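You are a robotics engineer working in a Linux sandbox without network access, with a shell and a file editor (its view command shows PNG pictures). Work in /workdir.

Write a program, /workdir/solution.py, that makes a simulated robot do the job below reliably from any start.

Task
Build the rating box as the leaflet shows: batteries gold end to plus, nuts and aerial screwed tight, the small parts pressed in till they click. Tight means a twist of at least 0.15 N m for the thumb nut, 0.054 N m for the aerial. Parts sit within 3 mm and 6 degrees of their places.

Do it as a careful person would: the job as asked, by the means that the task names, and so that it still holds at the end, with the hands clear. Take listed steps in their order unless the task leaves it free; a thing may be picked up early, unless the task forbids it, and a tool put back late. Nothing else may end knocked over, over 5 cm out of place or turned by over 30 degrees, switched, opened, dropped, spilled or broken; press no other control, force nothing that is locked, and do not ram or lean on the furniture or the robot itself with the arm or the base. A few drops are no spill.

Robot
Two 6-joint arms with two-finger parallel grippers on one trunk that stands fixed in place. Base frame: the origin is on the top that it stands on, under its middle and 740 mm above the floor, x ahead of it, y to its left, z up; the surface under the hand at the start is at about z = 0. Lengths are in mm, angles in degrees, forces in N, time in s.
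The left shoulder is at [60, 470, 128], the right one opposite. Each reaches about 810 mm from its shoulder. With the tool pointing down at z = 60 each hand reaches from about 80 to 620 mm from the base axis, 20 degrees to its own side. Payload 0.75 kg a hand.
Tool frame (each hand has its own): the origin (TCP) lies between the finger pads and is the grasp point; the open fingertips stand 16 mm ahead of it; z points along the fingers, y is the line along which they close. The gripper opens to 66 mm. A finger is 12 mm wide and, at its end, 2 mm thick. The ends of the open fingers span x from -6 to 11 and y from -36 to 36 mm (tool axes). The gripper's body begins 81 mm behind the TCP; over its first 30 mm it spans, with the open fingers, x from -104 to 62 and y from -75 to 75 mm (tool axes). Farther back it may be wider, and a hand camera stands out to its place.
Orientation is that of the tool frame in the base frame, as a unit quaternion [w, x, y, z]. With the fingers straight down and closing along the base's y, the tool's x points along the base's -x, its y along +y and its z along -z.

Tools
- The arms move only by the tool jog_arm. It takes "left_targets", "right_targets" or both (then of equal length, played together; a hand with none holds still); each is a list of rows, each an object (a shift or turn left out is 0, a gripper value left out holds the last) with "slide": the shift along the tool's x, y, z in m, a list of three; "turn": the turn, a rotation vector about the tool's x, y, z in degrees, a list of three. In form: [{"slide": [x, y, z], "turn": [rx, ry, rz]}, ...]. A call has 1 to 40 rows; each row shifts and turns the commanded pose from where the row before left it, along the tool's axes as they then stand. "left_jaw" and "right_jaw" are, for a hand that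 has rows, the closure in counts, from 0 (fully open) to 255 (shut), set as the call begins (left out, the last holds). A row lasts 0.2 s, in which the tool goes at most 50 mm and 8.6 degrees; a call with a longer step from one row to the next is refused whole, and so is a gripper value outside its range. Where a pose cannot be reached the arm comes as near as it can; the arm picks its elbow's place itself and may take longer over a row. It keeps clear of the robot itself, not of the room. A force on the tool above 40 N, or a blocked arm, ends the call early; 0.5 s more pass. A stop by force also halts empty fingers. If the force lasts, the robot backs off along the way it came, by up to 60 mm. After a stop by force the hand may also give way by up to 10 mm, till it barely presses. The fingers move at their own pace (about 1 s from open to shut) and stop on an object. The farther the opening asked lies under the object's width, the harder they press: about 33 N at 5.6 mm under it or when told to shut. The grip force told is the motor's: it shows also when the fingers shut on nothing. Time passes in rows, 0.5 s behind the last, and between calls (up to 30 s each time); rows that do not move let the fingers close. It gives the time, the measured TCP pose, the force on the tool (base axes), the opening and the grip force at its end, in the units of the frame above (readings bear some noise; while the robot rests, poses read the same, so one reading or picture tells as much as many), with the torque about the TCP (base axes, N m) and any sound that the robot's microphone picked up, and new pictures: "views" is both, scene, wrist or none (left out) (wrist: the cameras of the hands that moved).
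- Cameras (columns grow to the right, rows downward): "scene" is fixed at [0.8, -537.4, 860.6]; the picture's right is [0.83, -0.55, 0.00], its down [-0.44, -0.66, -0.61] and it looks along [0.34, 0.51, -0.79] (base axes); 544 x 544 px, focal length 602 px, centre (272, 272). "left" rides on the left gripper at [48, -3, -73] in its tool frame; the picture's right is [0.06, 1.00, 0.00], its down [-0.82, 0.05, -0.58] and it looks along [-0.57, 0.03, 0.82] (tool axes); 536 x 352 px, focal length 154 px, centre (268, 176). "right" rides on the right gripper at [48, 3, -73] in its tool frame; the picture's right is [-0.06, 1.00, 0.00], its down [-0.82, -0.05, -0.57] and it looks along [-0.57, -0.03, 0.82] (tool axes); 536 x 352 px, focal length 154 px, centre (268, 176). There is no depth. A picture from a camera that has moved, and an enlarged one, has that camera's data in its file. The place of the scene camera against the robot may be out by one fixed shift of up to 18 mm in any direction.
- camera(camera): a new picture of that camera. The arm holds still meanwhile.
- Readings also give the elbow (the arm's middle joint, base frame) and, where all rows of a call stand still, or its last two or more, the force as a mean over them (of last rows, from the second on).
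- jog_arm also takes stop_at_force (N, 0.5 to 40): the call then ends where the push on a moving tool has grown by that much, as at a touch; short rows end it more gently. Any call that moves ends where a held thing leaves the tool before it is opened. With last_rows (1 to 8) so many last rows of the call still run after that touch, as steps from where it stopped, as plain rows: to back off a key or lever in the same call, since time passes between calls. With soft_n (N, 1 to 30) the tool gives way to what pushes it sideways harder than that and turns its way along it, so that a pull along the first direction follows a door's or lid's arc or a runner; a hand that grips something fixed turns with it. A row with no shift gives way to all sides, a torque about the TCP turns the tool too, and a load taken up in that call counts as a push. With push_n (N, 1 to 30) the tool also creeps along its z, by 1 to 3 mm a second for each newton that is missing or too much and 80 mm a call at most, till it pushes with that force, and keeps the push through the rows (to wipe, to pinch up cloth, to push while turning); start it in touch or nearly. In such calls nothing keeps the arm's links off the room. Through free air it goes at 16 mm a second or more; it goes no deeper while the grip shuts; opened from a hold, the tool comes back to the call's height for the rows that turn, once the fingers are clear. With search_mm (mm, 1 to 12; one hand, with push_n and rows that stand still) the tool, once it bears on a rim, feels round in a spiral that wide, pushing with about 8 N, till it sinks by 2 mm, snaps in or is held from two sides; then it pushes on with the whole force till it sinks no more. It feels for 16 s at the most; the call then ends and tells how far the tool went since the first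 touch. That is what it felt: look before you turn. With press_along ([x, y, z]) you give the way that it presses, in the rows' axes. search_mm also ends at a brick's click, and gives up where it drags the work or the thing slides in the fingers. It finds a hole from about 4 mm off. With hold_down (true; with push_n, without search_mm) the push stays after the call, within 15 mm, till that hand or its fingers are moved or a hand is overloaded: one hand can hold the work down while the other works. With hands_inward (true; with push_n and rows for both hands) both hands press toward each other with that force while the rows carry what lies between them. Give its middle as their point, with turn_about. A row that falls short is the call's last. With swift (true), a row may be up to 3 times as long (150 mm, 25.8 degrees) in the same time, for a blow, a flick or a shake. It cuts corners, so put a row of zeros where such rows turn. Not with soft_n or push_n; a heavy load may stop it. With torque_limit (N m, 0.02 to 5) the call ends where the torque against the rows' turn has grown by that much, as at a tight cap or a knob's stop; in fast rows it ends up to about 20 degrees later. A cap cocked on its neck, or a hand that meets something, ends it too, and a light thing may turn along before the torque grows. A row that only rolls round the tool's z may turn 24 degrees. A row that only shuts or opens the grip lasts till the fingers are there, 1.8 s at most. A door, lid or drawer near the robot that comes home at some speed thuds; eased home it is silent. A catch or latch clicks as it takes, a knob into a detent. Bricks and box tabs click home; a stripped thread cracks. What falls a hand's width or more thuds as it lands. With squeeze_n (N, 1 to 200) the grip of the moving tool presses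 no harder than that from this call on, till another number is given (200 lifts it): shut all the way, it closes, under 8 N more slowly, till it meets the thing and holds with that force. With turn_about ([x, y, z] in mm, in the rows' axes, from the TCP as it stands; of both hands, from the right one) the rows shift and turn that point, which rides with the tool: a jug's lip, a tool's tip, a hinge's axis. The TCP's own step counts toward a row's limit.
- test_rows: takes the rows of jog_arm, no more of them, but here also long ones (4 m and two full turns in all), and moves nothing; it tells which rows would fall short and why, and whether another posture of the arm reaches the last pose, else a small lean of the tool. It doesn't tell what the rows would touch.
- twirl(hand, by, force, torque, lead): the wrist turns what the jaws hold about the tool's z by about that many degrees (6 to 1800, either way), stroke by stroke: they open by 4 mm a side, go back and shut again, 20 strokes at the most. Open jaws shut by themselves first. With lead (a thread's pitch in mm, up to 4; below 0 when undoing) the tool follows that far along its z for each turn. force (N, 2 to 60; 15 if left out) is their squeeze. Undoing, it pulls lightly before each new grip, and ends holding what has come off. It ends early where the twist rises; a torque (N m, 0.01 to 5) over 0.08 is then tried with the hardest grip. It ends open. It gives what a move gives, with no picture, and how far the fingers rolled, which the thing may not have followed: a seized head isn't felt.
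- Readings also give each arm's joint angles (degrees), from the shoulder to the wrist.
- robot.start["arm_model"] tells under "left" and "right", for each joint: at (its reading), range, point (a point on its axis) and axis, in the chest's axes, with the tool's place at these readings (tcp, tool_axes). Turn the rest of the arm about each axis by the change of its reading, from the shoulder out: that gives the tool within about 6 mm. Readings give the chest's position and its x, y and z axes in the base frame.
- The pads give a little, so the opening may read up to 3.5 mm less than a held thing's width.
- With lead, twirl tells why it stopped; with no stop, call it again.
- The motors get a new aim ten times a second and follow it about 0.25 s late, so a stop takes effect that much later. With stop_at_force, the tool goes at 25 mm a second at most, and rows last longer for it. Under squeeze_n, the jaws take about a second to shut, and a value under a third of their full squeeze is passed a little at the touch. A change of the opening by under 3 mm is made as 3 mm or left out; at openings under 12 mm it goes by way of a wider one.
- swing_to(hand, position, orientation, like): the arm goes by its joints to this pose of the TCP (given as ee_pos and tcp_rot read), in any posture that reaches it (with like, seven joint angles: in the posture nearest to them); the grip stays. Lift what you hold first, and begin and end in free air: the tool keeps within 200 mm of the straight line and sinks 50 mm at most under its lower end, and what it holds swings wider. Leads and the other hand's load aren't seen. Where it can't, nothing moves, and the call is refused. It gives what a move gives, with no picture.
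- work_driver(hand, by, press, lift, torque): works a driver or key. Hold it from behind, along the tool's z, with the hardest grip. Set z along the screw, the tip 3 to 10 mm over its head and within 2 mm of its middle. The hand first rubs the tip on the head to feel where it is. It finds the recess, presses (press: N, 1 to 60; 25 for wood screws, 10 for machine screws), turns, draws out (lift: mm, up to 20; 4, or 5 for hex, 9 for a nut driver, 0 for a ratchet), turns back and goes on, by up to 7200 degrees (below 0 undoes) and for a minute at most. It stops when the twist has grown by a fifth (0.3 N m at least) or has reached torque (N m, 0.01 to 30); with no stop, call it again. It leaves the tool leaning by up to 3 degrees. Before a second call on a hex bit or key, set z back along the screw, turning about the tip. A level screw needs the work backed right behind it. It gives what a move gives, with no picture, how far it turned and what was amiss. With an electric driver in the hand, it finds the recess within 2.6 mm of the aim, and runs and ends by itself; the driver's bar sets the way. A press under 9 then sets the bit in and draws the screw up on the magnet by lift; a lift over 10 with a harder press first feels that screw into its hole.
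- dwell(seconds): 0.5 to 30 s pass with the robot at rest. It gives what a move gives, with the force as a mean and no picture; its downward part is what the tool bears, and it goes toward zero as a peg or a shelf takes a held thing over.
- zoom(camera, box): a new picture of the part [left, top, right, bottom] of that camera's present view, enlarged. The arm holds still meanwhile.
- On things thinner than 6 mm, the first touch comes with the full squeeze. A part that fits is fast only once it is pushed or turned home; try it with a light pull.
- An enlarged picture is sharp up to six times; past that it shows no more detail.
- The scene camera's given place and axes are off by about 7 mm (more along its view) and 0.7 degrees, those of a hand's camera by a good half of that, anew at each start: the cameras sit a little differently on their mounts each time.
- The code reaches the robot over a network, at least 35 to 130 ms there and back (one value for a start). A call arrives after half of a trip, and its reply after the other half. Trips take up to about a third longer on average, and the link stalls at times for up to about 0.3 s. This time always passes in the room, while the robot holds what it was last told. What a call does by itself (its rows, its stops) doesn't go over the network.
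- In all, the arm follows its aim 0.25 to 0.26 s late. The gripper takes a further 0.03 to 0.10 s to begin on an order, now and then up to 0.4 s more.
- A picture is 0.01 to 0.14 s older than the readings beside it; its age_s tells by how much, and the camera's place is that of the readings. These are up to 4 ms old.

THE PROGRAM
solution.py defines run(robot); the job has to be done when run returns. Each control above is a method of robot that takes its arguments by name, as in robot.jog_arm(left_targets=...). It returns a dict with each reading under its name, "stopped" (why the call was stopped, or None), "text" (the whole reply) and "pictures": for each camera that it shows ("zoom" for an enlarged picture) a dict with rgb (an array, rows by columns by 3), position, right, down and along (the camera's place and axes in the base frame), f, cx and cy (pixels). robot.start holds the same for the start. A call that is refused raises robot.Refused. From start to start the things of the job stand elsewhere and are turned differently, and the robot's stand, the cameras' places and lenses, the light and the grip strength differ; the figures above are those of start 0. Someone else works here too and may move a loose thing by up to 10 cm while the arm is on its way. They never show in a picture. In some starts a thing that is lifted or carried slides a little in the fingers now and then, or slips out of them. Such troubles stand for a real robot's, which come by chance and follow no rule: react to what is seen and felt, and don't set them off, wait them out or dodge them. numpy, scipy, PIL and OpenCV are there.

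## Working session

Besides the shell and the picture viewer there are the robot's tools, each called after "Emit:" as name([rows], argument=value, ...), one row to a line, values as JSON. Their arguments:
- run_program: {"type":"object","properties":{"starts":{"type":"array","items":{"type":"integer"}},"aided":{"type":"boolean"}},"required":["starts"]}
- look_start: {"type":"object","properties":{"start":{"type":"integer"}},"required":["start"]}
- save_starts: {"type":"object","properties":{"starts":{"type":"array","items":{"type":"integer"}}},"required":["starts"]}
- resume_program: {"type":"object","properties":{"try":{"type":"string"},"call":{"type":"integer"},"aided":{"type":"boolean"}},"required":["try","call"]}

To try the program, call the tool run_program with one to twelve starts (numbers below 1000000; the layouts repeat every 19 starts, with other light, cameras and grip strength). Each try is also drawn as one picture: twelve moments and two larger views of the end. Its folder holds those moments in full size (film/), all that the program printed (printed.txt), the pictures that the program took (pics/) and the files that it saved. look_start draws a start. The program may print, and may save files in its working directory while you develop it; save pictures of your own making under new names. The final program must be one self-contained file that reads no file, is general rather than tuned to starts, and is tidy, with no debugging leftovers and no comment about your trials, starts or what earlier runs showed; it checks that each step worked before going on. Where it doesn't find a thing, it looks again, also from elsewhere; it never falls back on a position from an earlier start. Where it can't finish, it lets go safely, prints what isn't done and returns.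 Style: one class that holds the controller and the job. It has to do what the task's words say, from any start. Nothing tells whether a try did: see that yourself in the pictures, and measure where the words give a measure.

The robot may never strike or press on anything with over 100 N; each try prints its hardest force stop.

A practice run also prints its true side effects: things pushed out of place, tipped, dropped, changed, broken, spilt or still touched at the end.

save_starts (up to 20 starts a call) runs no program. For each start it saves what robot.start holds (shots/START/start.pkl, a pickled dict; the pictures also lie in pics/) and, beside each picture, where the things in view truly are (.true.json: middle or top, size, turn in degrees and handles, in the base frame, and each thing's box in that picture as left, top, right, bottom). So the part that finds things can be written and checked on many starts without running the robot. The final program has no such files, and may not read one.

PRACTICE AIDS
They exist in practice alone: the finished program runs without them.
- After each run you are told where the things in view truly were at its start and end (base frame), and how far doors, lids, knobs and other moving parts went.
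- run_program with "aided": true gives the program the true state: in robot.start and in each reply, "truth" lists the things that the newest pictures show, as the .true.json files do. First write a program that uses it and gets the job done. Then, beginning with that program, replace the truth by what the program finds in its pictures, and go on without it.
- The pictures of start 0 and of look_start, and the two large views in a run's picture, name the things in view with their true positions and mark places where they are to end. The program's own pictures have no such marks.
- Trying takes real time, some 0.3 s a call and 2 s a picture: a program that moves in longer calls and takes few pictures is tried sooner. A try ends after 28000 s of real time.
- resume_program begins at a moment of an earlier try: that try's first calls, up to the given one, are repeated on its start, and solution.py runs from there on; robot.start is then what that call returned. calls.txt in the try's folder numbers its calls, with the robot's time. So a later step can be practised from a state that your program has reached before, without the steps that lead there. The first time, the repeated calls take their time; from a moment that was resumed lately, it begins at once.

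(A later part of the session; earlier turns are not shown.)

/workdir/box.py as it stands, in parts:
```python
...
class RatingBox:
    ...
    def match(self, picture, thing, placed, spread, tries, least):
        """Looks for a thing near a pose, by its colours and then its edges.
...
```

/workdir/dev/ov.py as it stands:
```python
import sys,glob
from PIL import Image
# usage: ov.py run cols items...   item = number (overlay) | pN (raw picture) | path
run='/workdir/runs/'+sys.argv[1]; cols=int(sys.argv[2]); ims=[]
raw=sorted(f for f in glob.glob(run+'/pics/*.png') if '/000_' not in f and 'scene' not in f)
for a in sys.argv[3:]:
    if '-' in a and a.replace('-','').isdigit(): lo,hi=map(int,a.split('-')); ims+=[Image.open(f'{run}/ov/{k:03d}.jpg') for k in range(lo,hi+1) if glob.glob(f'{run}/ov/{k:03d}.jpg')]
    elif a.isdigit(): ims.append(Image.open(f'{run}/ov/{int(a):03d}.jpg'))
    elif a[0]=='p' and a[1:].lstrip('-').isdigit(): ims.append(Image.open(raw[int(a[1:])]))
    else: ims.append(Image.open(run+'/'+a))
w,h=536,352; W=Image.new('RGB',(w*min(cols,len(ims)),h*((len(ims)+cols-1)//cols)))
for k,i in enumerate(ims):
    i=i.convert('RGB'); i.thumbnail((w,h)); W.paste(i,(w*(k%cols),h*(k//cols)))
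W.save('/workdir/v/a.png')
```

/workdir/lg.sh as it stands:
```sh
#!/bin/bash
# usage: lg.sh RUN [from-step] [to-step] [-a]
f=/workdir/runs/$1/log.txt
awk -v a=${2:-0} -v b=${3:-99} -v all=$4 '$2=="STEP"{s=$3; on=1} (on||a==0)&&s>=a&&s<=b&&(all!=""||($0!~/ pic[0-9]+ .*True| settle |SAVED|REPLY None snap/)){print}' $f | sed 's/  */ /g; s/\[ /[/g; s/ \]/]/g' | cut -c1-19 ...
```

```bash
cd /workdir; ./lg.sh 063_start56 3 3 | head -90
```

```text
160 STEP 3 radio
160 PLAN radio right cost 1.8 final True from [250. -90. -0.] to [356. 5. 22.] pitch 10 0s
174 CLASP radio True open 20.9 pad [2.9 -0. 10.8]
183 HOVER off [-0. 0.6 9.5] lean 0.2 pad [2.1 0.2 9.9] q [56. 40. 64. 7. 68. 141.] truetilt [1]
184 PUSH 5 off [0.1 -0.3 2.] lean 0.5 F [0.9 0.6 5.6] open 20.9 
185 GAUGE [0.2 -0.2 2.] lean 1 pic 55 true [(36.0, 2)]
186 PUSH 8 search off [-0.3 -0.3 1.5] lean 2.0 F [-0.3 -6.5 11.2] open 20.9 since the first touch: [-0.1, 0.0, -0.4]
187 GAUGE [-0.4 -0.1 1.5] lean 2 pic 56 true [(35.0, 1)]
188 PUSH 10 off [-0.3 -0.5 1.4] lean 1.0 F [-0.3 -1.6 9.4] open 20.9 
189 PUSH 15 off [-0.3 -0.8 1.] lean 0.7 F [1. -2.9 15.4] open 20.9 
190 PUSH 20 off [-0.9 -1. -2.1] lean 0.8 F [0.1 -4. 21.] open 20.9 
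191 SLID radio [1.6 0. -3.5] [1. -3. -0.] pic 57 tilt 3 true [11]
191 GAUGE [-0.7 -0.1 1.5] lean 2 pic 57 true [(33.0, 11)]
194 LETGO z 19.9 rose [-1.6 0.5 25.1]
195 INSPECT off [-0.2 1.3 3.9] lean 6.1 pic 58 true [(34.0, 17)]
199 PUSH 8 off [-0.2 1.3 3.9] lean 6.1 F [0.9 -1.5 10.6] open 0.0 
200 PUSH 20 off [-0.2 1.3 3.9] lean 6.1 F [1.3 -2. 20.9] open 0.0 
204 INSPECT off [0. 0.2 3.3] lean 8.4 pic 59 true [(34.0, 15)]
210 PUSH 8 off [0. 0.2 3.3] lean 8.4 F [1.3 -0.3 9.5] open 0.0 
211 PUSH 30 off [0. 0.2 3.3] lean 8.4 F [5.8 1. 30.7] open 0.0 
216 pic60 radio False score 0.00 share 0.00 moved [0. -0. -0. 0. 0. -0.]
217 pic61 radio False score 0.00 share 0.00 moved [0. -0. -0. -0. -0. -0.]
220 pic62 radio False score 0.37 share 0.70 moved [0. -0. -0. 0. 0. 0.]
220 SETBACK RuntimeError: the radio did not stay in its place ['inspect']
227 EXAMINE [63, 64] [(0.58, 96, [362, -74, 20]), (0.52, 37, [426, -46, 8]), (0.5, 96, [316, 39, 20]), (0.48, 96, [322, -10, 20])]
227 pic63 radio False score 0.49 share 0.42 moved [-0. 0. 0. -0. 0. 0.]
227 pic64 radio False score 0.47 share 0.51 moved [0. 0. 0. -0. 0. -0.]
227 WEIGH z 22 tilt 0 -> [356. 6. 30.] 0 0.0
227 WEIGH z 10 tilt 0 -> [356. 6. 18.] 0 0.0
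227 WEIGH z -2 tilt 0 -> [356. 6. 6.] 0 0.0
236 SIGHTED [65, 66, 67] [(0.76, 37, [284, -62, 8]), (0.74, 0, [281, -63, 8]), (0.7, 96, [359, -78, 20]), (0.69, 56, [364, -77, 21])]
242 EXAMINE [68, 69] [(0.73, 37, [284, -63, 8]), (0.66, 0, [282, -62, 8]), (0.64, 96, [357, -73, 20]), (0.61, 56, [357, -62, 21])]
242 WEIGH z 2 tilt 37 -> [284. -63. 8.] 32 0.81
243 FOUND radio ([284.0, -63.0, 8.0], 32) pics 63-69 true ['([284.0, -60.0, 8.0], 29)']
243 PLAN radio left cost 2.1 final True from [288. -66. 1.] to [357. 6. 22.] pitch 20 0s
253 CLASP radio True open 24.8 pad [2.8 0. 11.3]
256 SLID radio [-0.8 0.2 2.4] [1. 6. 1.] pic 72 tilt 6 true [6]
262 HOVER off [0.1 0.4 8.9] lean 0.2 pad [2.1 0.4 14.8] q [60. 42. 59. -6. 76. -112.] truetilt [1]
263 PUSH 5 off [-0.8 -0.2 4.6] lean 0.3 F [0.7 -1.5 6.1] open 22.9 
264 GAUGE [-0.7 -0.3 4.6] lean 0 pic 74 true [(35.0, 2)]
265 REPLY stopped in row 2 (left hand): it sank and bears again, or is held from two sides; the commanded pose is now the measured one snap 
265 PUSH 8 search off [-1.7 -0.5 0.6] lean 0.3 F [-0.2 0. 1.3] open 22.9 click since the first touch: [0.2, -1.0, -4.0]
268 LETGO z 22.7 rose [-1.5 2. 28.5]
269 INSPECT off [-0.4 0.1 -0.5] lean 1.0 pic 75 true [(31.0, 1)]
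270 TRUE chassis [361.0, -27.0] 97.0 | radio [35. 1. 31.] yaw 1 tilt 1
```

```bash
cd /workdir; for r in runs/063_start*; do n=$(basename $r); echo "== $n"; ./lg.sh $n 3 3 | grep -E "HOVER|PUSH|GAUGE|INSPECT|SETBACK" | head -12 | cut -c1-150; done | head -130
```

```text
== 063_start56
183 HOVER off [-0. 0.6 9.5] lean 0.2 pad [2.1 0.2 9.9] q [56. 40. 64. 7. 68. 141.] truetilt [1]
184 PUSH 5 off [0.1 -0.3 2.] lean 0.5 F [0.9 0.6 5.6] open 20.9 
185 GAUGE [0.2 -0.2 2.] lean 1 pic 55 true [(36.0, 2)]
186 PUSH 8 search off [-0.3 -0.3 1.5] lean 2.0 F [-0.3 -6.5 11.2] open 20.9 since the first touch: [-0.1, 0.0, -0.4]
187 GAUGE [-0.4 -0.1 1.5] lean 2 pic 56 true [(35.0, 1)]
188 PUSH 10 off [-0.3 -0.5 1.4] lean 1.0 F [-0.3 -1.6 9.4] open 20.9 
189 PUSH 15 off [-0.3 -0.8 1.] lean 0.7 F [1. -2.9 15.4] open 20.9 
190 PUSH 20 off [-0.9 -1. -2.1] lean 0.8 F [0.1 -4. 21.] open 20.9 
191 GAUGE [-0.7 -0.1 1.5] lean 2 pic 57 true [(33.0, 11)]
195 INSPECT off [-0.2 1.3 3.9] lean 6.1 pic 58 true [(34.0, 17)]
199 PUSH 8 off [-0.2 1.3 3.9] lean 6.1 F [0.9 -1.5 10.6] open 0.0 
200 PUSH 20 off [-0.2 1.3 3.9] lean 6.1 F [1.3 -2. 20.9] open 0.0 
== 063_start57
176 HOVER off [-0.1 -0.2 9.8] lean 0.3 pad [3.3 0.3 12.] q [53. 36. 72. 14. 57. 143.] truetilt [1]
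177 PUSH 5 off [1.9 0.2 2.8] lean 0.6 F [0.5 1.2 6.3] open 20.7 
178 GAUGE [1.5 -0.4 2.8] lean 1 pic 54 true [(35.0, 2)]
179 PUSH 8 search off [2.2 0.7 -1.2] lean 0.8 F [0.7 -1.3 1.6] open 20.7 click since the first touch: [0.6, -0.4, -4.2]
183 INSPECT off [-0.6 -0.4 -1.4] lean 5.5 pic 55 true [(31.0, 1)]
== 063_start58
189 PUSH 4 F [-0.6 0. 3.4] open 20.7 
211 HOVER off [-0.6 -0.3 9.8] lean 0.1 pad [3.3 -0.1 9.3] q [56. 26. 88. -3. 67. -30.] truetilt [0]
212 PUSH 5 off [-1.4 -0.3 3.5] lean 0.2 F [0.3 0.2 3.6] open 20.7 
213 GAUGE [-0.7 -0.2 3.5] lean 0 pic 58 true [(35.0, 1)]
214 PUSH 8 search off [-0.9 -0.2 1.4] lean 1.4 F [0.2 0.1 6.] open 20.7 since the first touch: [-0.2, -0.3, -2.2]
215 GAUGE [-0.3 -0.1 1.4] lean 1 pic 59 true [(33.0, 1)]
216 PUSH 10 off [-1. -0.2 1.4] lean 1.1 F [0.6 -2.1 10.3] open 20.7 
217 PUSH 15 off [-1. -0.5 -0.8] lean 0.5 F [1.4 -1.2 14.4] open 20.7 click
223 INSPECT off [0. -0.4 -0.3] lean 1.4 pic 60 true [(31.0, 1)]
== 063_start59
148 HOVER off [0.1 0.1 8.6] lean 0.3 pad [2.2 0.3 11.8] q [59. 26. 88. -1. 66. -33.] truetilt [2]
149 PUSH 5 off [-1.3 -0.5 3.5] lean 0.6 F [0.4 0.4 4.4] open 20.7 
150 GAUGE [-0.4 -0.2 3.5] lean 0 pic 43 true [(35.0, 2)]
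151 PUSH 8 search off [-1.6 -0.8 -0.2] lean 0.8 F [-0.2 -0.8 1.6] open 20.7 click since the first touch: [0.4, -0.5, -3.8]
155 INSPECT off [0.1 0.4 -0.3] lean 3.6 pic 44 true [(31.0, 2)]
== 063_start61
151 HOVER off [0.2 -0.4 9.3] lean 0.2 pad [3.7 0.2 9.7] q [66. 28. 84. 2. 69. -22.] truetilt [2]
152 PUSH 5 off [-1.2 -0.1 3.9] lean 0.3 F [-0.9 -0.3 6.3] open 20.8 
153 GAUGE [-0.9 -0.2 3.9] lean 0 pic 44 true [(35.0, 2)]
154 PUSH 8 search off [-1.6 0.1 -0.3] lean 0.2 F [0.7 1.9 4.2] open 20.8 click since the first touch: [0.3, 0.7, -4.0]
158 INSPECT off [-0.3 0.1 -0.5] lean 1.1 pic 45 true [(31.0, 1)]
== 063_start62
144 HOVER off [-0.5 0.4 8.7] lean 0.1 pad [3.5 0.2 12.3] q [53. 29. 81. 5. 67. -33.] truetilt [0]
145 PUSH 5 off [-1.1 -0. 4.9] lean 0.2 F [0.1 0.5 5.4] open 20.9 
146 GAUGE [-1.2 -0.4 4.9] lean 0 pic 42 true [(36.0, 1)]
147 PUSH 8 search off [-1.5 -0.1 1.] lean 0.3 F [-0.8 -0.1 1.4] open 20.9 click since the first touch: [0.1, 0.4, -4.1]
152 INSPECT off [-0.5 0.5 -0.3] lean 2.2 pic 43 true [(32.0, 0)]
== 063_start63
179 HOVER off [0.3 0.3 9.9] lean 0.2 pad [2.4 0. 12.3] q [68. 16. 104. 1. 60. -16.] truetilt [2]
180 PUSH 5 off [0.2 -0.3 2.6] lean 0.3 F [0.5 -1.2 3.6] open 20.8 
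181 GAUGE [1.2 -0.1 2.9] lean 1 pic 55 true [(36.0, 1)]
182 PUSH 8 search off [-0.3 0.2 0.3] lean 1.3 F [-0.5 -1.6 9.8] open 20.8 since the first touch: [-0.1, 0.0, -2.2]
183 GAUGE [2.3 0. 3.] lean 10 pic 56 true [(35.0, 9)]
188 HOVER off [-0.7 0.6 9.6] lean 0.3 pad [2.9 0. 9.6] q [67. 10. 113. 5. 46. -19.] truetilt [9]
189 PUSH 5 off [-1.6 0.4 3.2] lean 0.6 F [0.2 -1.1 3.9] open 20.8 
190 GAUGE [-1.1 0.1 3.7] lean 0 pic 58 true [(35.0, 1)]
191 PUSH 8 search off [-1.6 0.4 -0.2] lean 0.5 F [0.8 -0.1 -0.1] open 20.8 click since the first touch: [0.1, -0.2, -3.6]
195 INSPECT off [-0.2 -0.4 0.3] lean 2.1 pic 59 true [(32.0, 1)]
== 063_start65
149 HOVER off [-0.5 -0.2 10.] lean 0.5 pad [3.3 0.2 10.5] q [57. 35. 71. 0. 76. -37.] truetilt [1]
150 PUSH 5 off [-1. 0.4 3.6] lean 0.4 F [-1.7 -1.1 6.1] open 20.8 
151 GAUGE [-0.8 -0.3 4.] lean 0 pic 42 true [(35.0, 2)]
152 PUSH 8 search off [0.2 -0.1 -0.8] lean 0.4 F [-0.3 -1.6 0.1] open 20.8 click since the first touch: [-0.4, -0.9, -4.0]
157 INSPECT off [-0.2 0.3 -0.2] lean 1.5 pic 43 true [(31.0, 1)]
== 063_start67
167 HOVER off [0.3 -0.6 9.3] lean 0.2 pad [1.8 0.1 10.] q [56. 47. 52. 16. 66. -42.] truetilt [1]
168 PUSH 5 off [1.7 0.1 5.1] lean 0.7 F [-1. 1.3 5.9] open 20.8 
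169 GAUGE [1.2 0. 5.2] lean 1 pic 44 true [(36.0, 2)]
170 PUSH 8 search off [-0.1 -0.5 1.4] lean 1.3 F [0. -1. -1.6] open 20.8 click since the first touch: [-0.6, 1.9, -4.0]
174 INSPECT off [0.2 -0. 0.8] lean 0.6 pic 45 true [(31.0, 2)]
== 063_start71
118 SETBACK RuntimeError: the radio is not where it was ['close_look']
153 HOVER off [-0.3 0.6 10.5] lean 0.3 pad [3.9 0.2 9.3] q [50. 28. 84. 4. 66. -36.] truetilt [2]
154 PUSH 5 off [0.5 0.6 3.9] lean 0.6 F [-0.2 -0.3 5.1] open 20.7 
155 GAUGE [0.3 0.3 3.9] lean 0 pic 49 true [(35.0, 2)]
156 PUSH 8 search off [0.6 0.6 0.1] lean 0.3 F [1.1 -1. 2.] open 20.7 click since the first touch: [0.1, -0.4, -3.8]
160 INSPECT off [0.2 0.4 0.3] lean 1.3 pic 50 true [(31.0, 1)]
== 063_start74
132 HOVER off [-0.1 0.1 9.4] lean 0.1 pad [2.6 0.2 8.5] q [48. 35. 74. 6. 82. 38.] truetilt [1]
133 PUSH 5 off [0.3 1.1 3.3] lean 0.5 F [0.7 -0.3 6.5] open 24.8 
134 GAUGE [0.2 1.2 3.3] lean 0 pic 42 true [(35.0, 1)]
135 PUSH 8 search off [0.5 0.6 0.3] lean 0.2 F [-1.3 1.4 -1.1] open 24.8 click since the first touch: [-0.1, -0.2, -2.7]
139 INSPECT off [0.3 0.7 0.] lean 0.8 pic 43 true [(31.0, 1)]
== 063_start76
131 HOVER off [0.2 0.4 9.3] lean 0.2 pad [3. -0.2 11.7] q [55. 44. 56. 5. 75. 151.] truetilt [0]
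132 PUSH 5 off [1.2 0.9 3.4] lean 0.2 F [-1.8 0. 3.9] open 21.0 
133 GAUGE [1.3 0.3 3.4] lean 1 pic 42 true [(35.0, 1)]
134 PUSH 8 search off [0.9 0.3 -1.] lean 0.7 F [-1.3 1. 0.5] open 21.0 click since the first touch: [-0.7, 0.8, -4.3]
138 INSPECT off [0.9 0.4 -2.1] lean 4.4 pic 43 true [(31.0, 0)]
```

```bash
cd /workdir; grep -n "REPLY" runs/063_start56/log.txt | sed -n 1,20p | cut -c1-220; python dev/ov.py 063_start56 2 54 55 57 58; grep -n '"radio"' -A8 src/b_shapes.py | head -60
```

```text
117:81 REPLY stopped in row 2 (left hand): it sank and bears again, or is held from two sides; the commanded pose is now the measured one None 
123:84 REPLY None snap 
149:110 REPLY None snap 
271:265 REPLY stopped in row 2 (left hand): it sank and bears again, or is held from two sides; the commanded pose is now the measured one snap 
299:291 REPLY None snap 
315:316 REPLY None thud 
210:    "radio": [block("dark", (-9, 9), (-3, 3), (0, 6), ""), block("blue", (-13, 13), (-11, 11), (6, 8), "tb"),
211-              block("metal", (-12.15, 12.15), (-10.1, 10.1), (8, 16), "tv")],
212-    "buzzer": [drum("dark", 3.4, (0, 5.4), "v"), drum("dark", 8.8, (5.4, 15)), drum("pale", 1.7, on(15), "t")],
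213-    "nut": [drum("brass", 7.1, (0, 7.3), "v"), drum("brass", 10.8, (7.3, 18)), drum("any", 2.8, on(18), "t")],
214-    "knob": [drum("dark", 10.3, (0, 17.1)), drum("metal", 8.05, (17.1, 18.4), "t")],
215-    "lens": [drum("pale", 8.05, (5.2, 15.8)), drum("pale", 5.5, (15.8, 20), ""),
216-             drum("dark", 4.5, (1.4, 5.2), "bv"), drum("dark", 3.3, (0, 1.4), "b")],
217-    "aerial": [drum("dark", 7.5, (0, 27.4)), drum("dark", 4.1, (27.4, 72), "tv"), drum("dark", 3.0, (72, 75), "t")],
218-    "mast": [drum("dark", 52, (0, 55)), drum("dark", 35, (55, 900))],
--
226:OWN_COLOUR = {"chassis": "dark", "hood": "pale", "board": "green", "battery": "blue", "radio": "pale",
227-              "buzzer": "dark", "nut": "brass", "knob": "dark", "lens": "pale", "aerial": "dark",
228-              **{colour: colour for colour in BUTTON_COLOURS}}
229-LARGE = ("chassis", "hood", "board")
230-ROUND = ("battery", "buzzer", "nut", "knob", "lens", "aerial") + BUTTON_COLOURS
231:KINDS = ("chassis", "hood", "board", "battery", "battery", "radio", "buzzer", "nut", "nut") + BUTTON_COLOURS + ("knob", "lens", "aerial")
232-ON_HOLDERS = ("board", "battery", "aerial")
233-LAID_OUT = {"board": pose(z=18), "battery": pose(z=15, ry=90), "lens": pose(z=20, rx=180),
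234-            "aerial": pose(z=4)}
235-
236-# How each thing is held: the height on it of the point between the pads, and that point in the tool's frame.
237:HOLDS = {"hood": (31, (2, 0, 2)), "board": (1, (3, 0, 11)), "battery": (0, (3, 0, 12.5)), "radio": (11, (3, 0, 11.5)),
238-         "buzzer": (10, (3, 0, 11)), "nut": (12.6, (1, 0, 8)), "knob": (10, (3, 0, 10)), "lens": (12.5, (3, 0, 15)),
239-         "aerial": (24, (1.3, 0, 12)), **{colour: (16, (3, 0, 14)) for colour in BUTTON_COLOURS}}
240-# How far above its seat each part first meets its base, and how far above it a loose part comes to rest once it is in.
241:ENTRIES = {"battery": (10.5, 5.5), "board": (6, 0), "radio": (6, 3.5), "buzzer": (5.5, 1), "hood": (15, 0), "nut": (11.2, 7),
242-           "knob": (11.5, 1), "lens": (5.2, 1), "aerial": (9.3, 3), **{colour: (11, 2) for colour in BUTTON_COLOURS}}
243:SURELY_IN = {"aerial": 2.5, "radio": 1.8}  # heights under which these are in; above them it takes a search to tell
244:CLICKING = ("battery", "radio", "buzzer", "knob", "lens") + BUTTON_COLOURS
245:PASSABLE = ("radio", "buzzer", "nut", "knob", "lens") + BUTTON_COLOURS  # from hand to hand
246-# For each screwed part: the twist that counts as tight (N m), the thread's pitch, and the degrees a row at which it is run down.
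247-THREADS = {"nut": (0.15, 1.25, 22.0), "aerial": (0.054, 1.0, 6.0)}
248-PITCHES = (0, -10, 10, -15, 15, -20, 20, -26, -32, 35, -44, -55)
249-
250-
251-def variants(kind, placed):
252-    """The poses that are as good as this one."""
253:    return [placed @ pose(rz=spin) for spin in range(0, 360, 15 if kind in ROUND else 180 if kind == "radio" else 360)]
254-
255-
256-def stands(kind, placed):
257-    """Whether it is a round thing with its axis upright."""
258-    return kind in ROUND and abs(placed[2, 2]) > 0.95
259-
260-
261-def grips_of(kind, placed):
--
273:        across = placed[:3, int(kind != "radio" or abs(placed[2, 1]) < abs(placed[2, 0]) + 0.2)]
274-    along = math.degrees(math.atan2(across[1], across[0])) + 90
275-    for turn in range(0, 360, 15 if standing else 180 if kind in ("hood", "board", "aerial") else 90):
276-        crosswise = turn % 180 == 90 and not standing
277-        yaw = turn if standing else along + turn
278-        closing = placed[:3, :3].T @ rotation((0, 0, yaw - 90 * crosswise))[:, 1]
279-        spun = placed @ pose(rz=math.degrees(math.atan2(-closing[0], closing[1]))) if kind in ROUND else placed
280-        at = middle_of(SHAPES[kind], placed) if crosswise else point
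281-        back = np.maximum(pad, (0, 0, FINGERTIP + 2.5 - at[2]))
--
328:    for axis in (0, 1) if kind == "radio" else (0,):
329-        points = np.vstack([corners(solid.low, solid.high) for solid in shape]) - middle
330-        heights = (np.outer(np.sin(leans), points[:, axis]) - np.outer(np.cos(leans), points[:, 2])).max(1)
```

View /workdir/v/a.png

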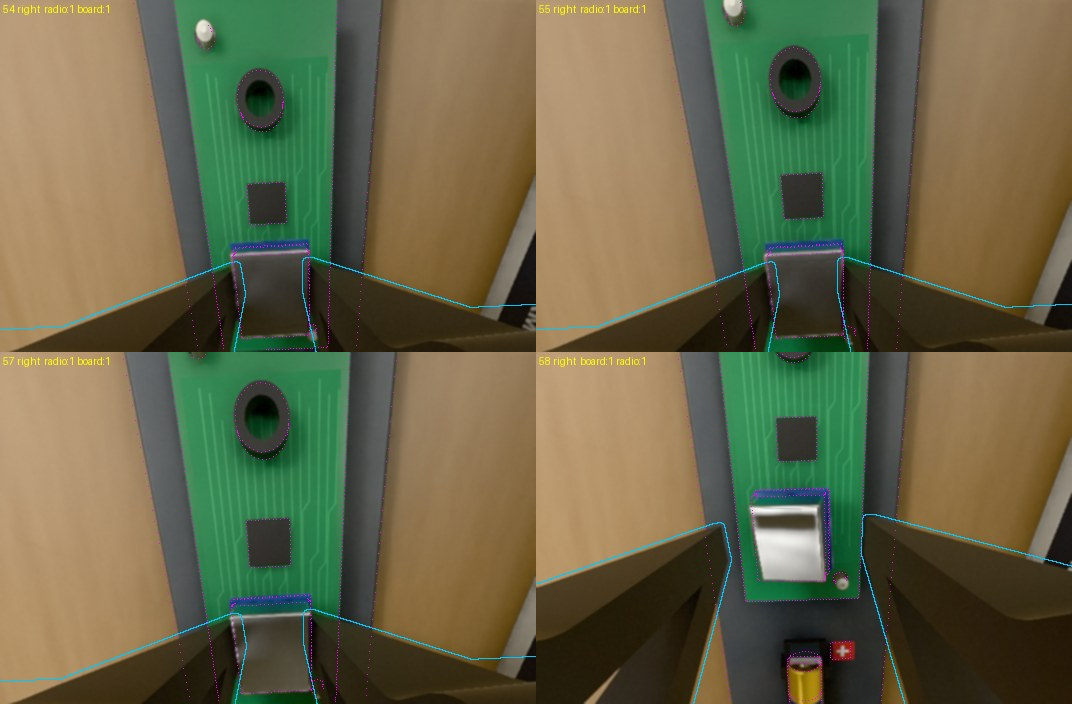

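```bash
cd /workdir; cat > /tmp/rad.py <<'E'
import glob,re
rows=[]
for f in sorted(glob.glob('runs/0[3-6]*_start*/log.txt')):
    on=False; seq=[]; sank=False
    for l in open(f):
        w=l.split()
        if len(w)<2: continue
        if w[1]=='STEP':
            on=w[3]=='radio'
        if not on: continue
        if w[1]=='HOVER':
            if seq: rows.append((f.split('/')[1],seq))
            seq=[]
        elif w[1]=='REPLY' and 'it sank' in l: sank=True
        elif w[1]=='PUSH':
            seq.append('P'+w[2]+('s' if 'search' in l else '')+('!' if sank else '')+('C' if 'click' in l else '')); sank=False
        elif w[1] in('GAUGE','INSPECT'):
            m=re.search(r'\[([^\]]*)\] lean ([\d.]+).*true \[(.*)\]',l)
            if m: seq.append(f"{w[1][0]}{float(m.group(1).split()[2]):.1f}/{m.group(2)}{m.group(3)[:10]}")
    if seq: rows.append((f.split('/')[1],seq))
n=0
for r,s in rows:
    t=' '.join(s)
    if re.match(r'^(P4 )?P5 G\S+ \S+ P8s!C I',t) or re.match(r'^P5C I',t): n+=1; continue
    print(r,t[:200])
print('plain',n,'of',len(rows))
E
python /tmp/rad.py
```

```text
041_start0 P5
041_start0 P5
041_start0 P5 P8s!C
042_start0 P5 P10 P15C
042_start1 P3
042_start1 P5 P10 P15C
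042_start2 P5 P10 P15 P20C
042_start3 P5 P10 P15 P20 P26 P8 P20
050_start10 P5 P8s!C I1.1/2.0(31.0, 0)
050_start11 P5 P8s!C I-1.8/4.7(31.0, 1)
050_start4 P5 P10 P15C I-0.7/3.3(31.0, 0)
050_start5 P5 P8s!C I-0.0/1.3(31.0, 0)
050_start6 P5 P8sC I-0.6/3.1(31.0, 2)
050_start7 P5 P8s!C I-0.5/3.4(31.0, 2)
050_start8 P5 P8s!C I-0.6/1.1(31.0, 0)
050_start9 P5 P8s!C I1.0/0.7(31.0, 1)
051_start1 P4
051_start1 P5 P10 P15C I-1.5/1.8(31.0, 1)
051_start12 P5 P8s!C I0.0/0.7(31.0, 1)
051_start13 P5 P8s!C I-0.2/1.3(31.0, 1)
051_start15 P5 P10 P15C I-1.3/2.4(31.0, 0)
051_start16 P5 P8s P10 P15 P20
051_start16 P5 P10 P15 P20 I-0.6/9.3(35.0, 17) P8 P20 I-0.6/8.8(35.0, 17) P8 P30 I-0.4/9.1(35.0, 16)
051_start16 P5 P10 P15 P20C I-0.2/3.2(32.0, 5)
051_start17 P4
051_start17 P5 P8s!C I-0.3/5.2(31.0, 1)
051_start18 P5 P10 P15C I-2.8/2.6(31.0, 0)
051_start19 P5 P8s!C I0.1/1.2(31.0, 1)
051_start2 P5 P10 P15C I-0.7/4.6(31.0, 1)
051_start3 P4
051_start3 P5 P8sC I0.0/1.9(31.0, 1)
052_start20 P4
052_start22 P5 G2.3/1(35.0, 2) P10 P15C I-0.7/2.3(31.0, 0)
052_start32 P5 G4.3/0(35.0, 2) P8s G4.1/2(35.0, 1)
052_start34 P5 G2.5/1(35.0, 2) P10 P15C I-0.9/1.7(31.0, 0)
052_start37 P5 G2.3/1(36.0, 1) P10 P15C I-0.2/2.0(31.0, 0)
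052_start38 P5 G2.9/1(35.0, 2) P10 P15C I-1.2/1.3(31.0, 0)
057_start52 P5 G3.1/1(35.0, 2) P10 P15C I-3.0/5.5(31.0, 1)
057_start57 P5 G3.4/1(36.0, 1) P10 P15 P20C I-1.0/1.3(31.0, 0)
057_start58 P4
057_start58 P5 G4.2/1(35.0, 2) P8s G1.3/1(33.0, 2) P10C I-0.7/1.3(31.0, 1)
057_start62 P5 G3.3/1(35.0, 2) P10 P15C I-1.7/2.5(31.0, 0)
057_start63 P5 G3.4/0(35.0, 2) P10 P15C I-1.0/1.7(31.0, 0)
057_start64 P5 G3.2/1(35.0, 2) P10 P15 P20C I-0.7/1.1(31.0, 0)
057_start71 P5 G3.5/0(35.0, 2) P10 P15C I-0.7/1.6(31.0, 1)
058_start60 P4
058_start60 P5 G5.5/1(39.0, 55) P8s G5.2/1(38.0, 51)
058_start60 P5 G5.8/0(39.0, 52) P8s G4.2/1(38.0, 50)
058_start60 P5 G3.2/0(38.0, 50) P8s G1.7/1(38.0, 43) P10 P15 P20 G-3.9/1(34.0, 16)
058_start60 P5 G-1.8/1(36.0, 16) P10 P15 P20 G-3.8/2(35.0, 24)
058_start60 P5 G-4.7/1(36.0, 27) P8s G-5.2/1(36.0, 28) P4
058_start60 P5 G5.7/0(35.0, 1) P8s G5.3/1(35.0, 2)
058_start60 P5 G6.7/0(36.0, 2) P8s G4.9/1(35.0, 3)
058_start68 P4 P4 P4
058_start70 P4
058_start70 P5 G1.0/0(36.0, 3) P10 P15 P20 G0.4/0(35.0, 4) I-1.0/5.7(34.0, 14) P8 P20 I2.8/6.5(34.0, 14) P8 P30C I-1.1/1.9(31.0, 0)
058_start72 P5 G6.0/0(36.0, 0) P8s G5.3/0(36.0, 1)
058_start72 P5 G5.5/1(36.0, 1) P8s G4.5/1(35.0, 1)
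058_start76 P5 G1.7/0(36.0, 2) P10 P15 P20 G-1.6/2(34.0, 14) I3.6/1.1(34.0, 13) P8 P20 I4.4/1.3(34.0, 16) P8 P30
063_start56 P5 G2.0/1(36.0, 2) P8s G1.5/2(35.0, 1) P10 P15 P20 G1.5/2(33.0, 11) I3.9/6.1(34.0, 17) P8 P20 I3.3/8.4(34.0, 15) P8 P30
063_start58 P4
063_start58 P5 G3.5/0(35.0, 1) P8s G1.4/1(33.0, 1) P10 P15C I-0.3/1.4(31.0, 1)
063_start63 P5 G2.9/1(36.0, 1) P8s G3.0/10(35.0, 9)
plain 33 of 96
```

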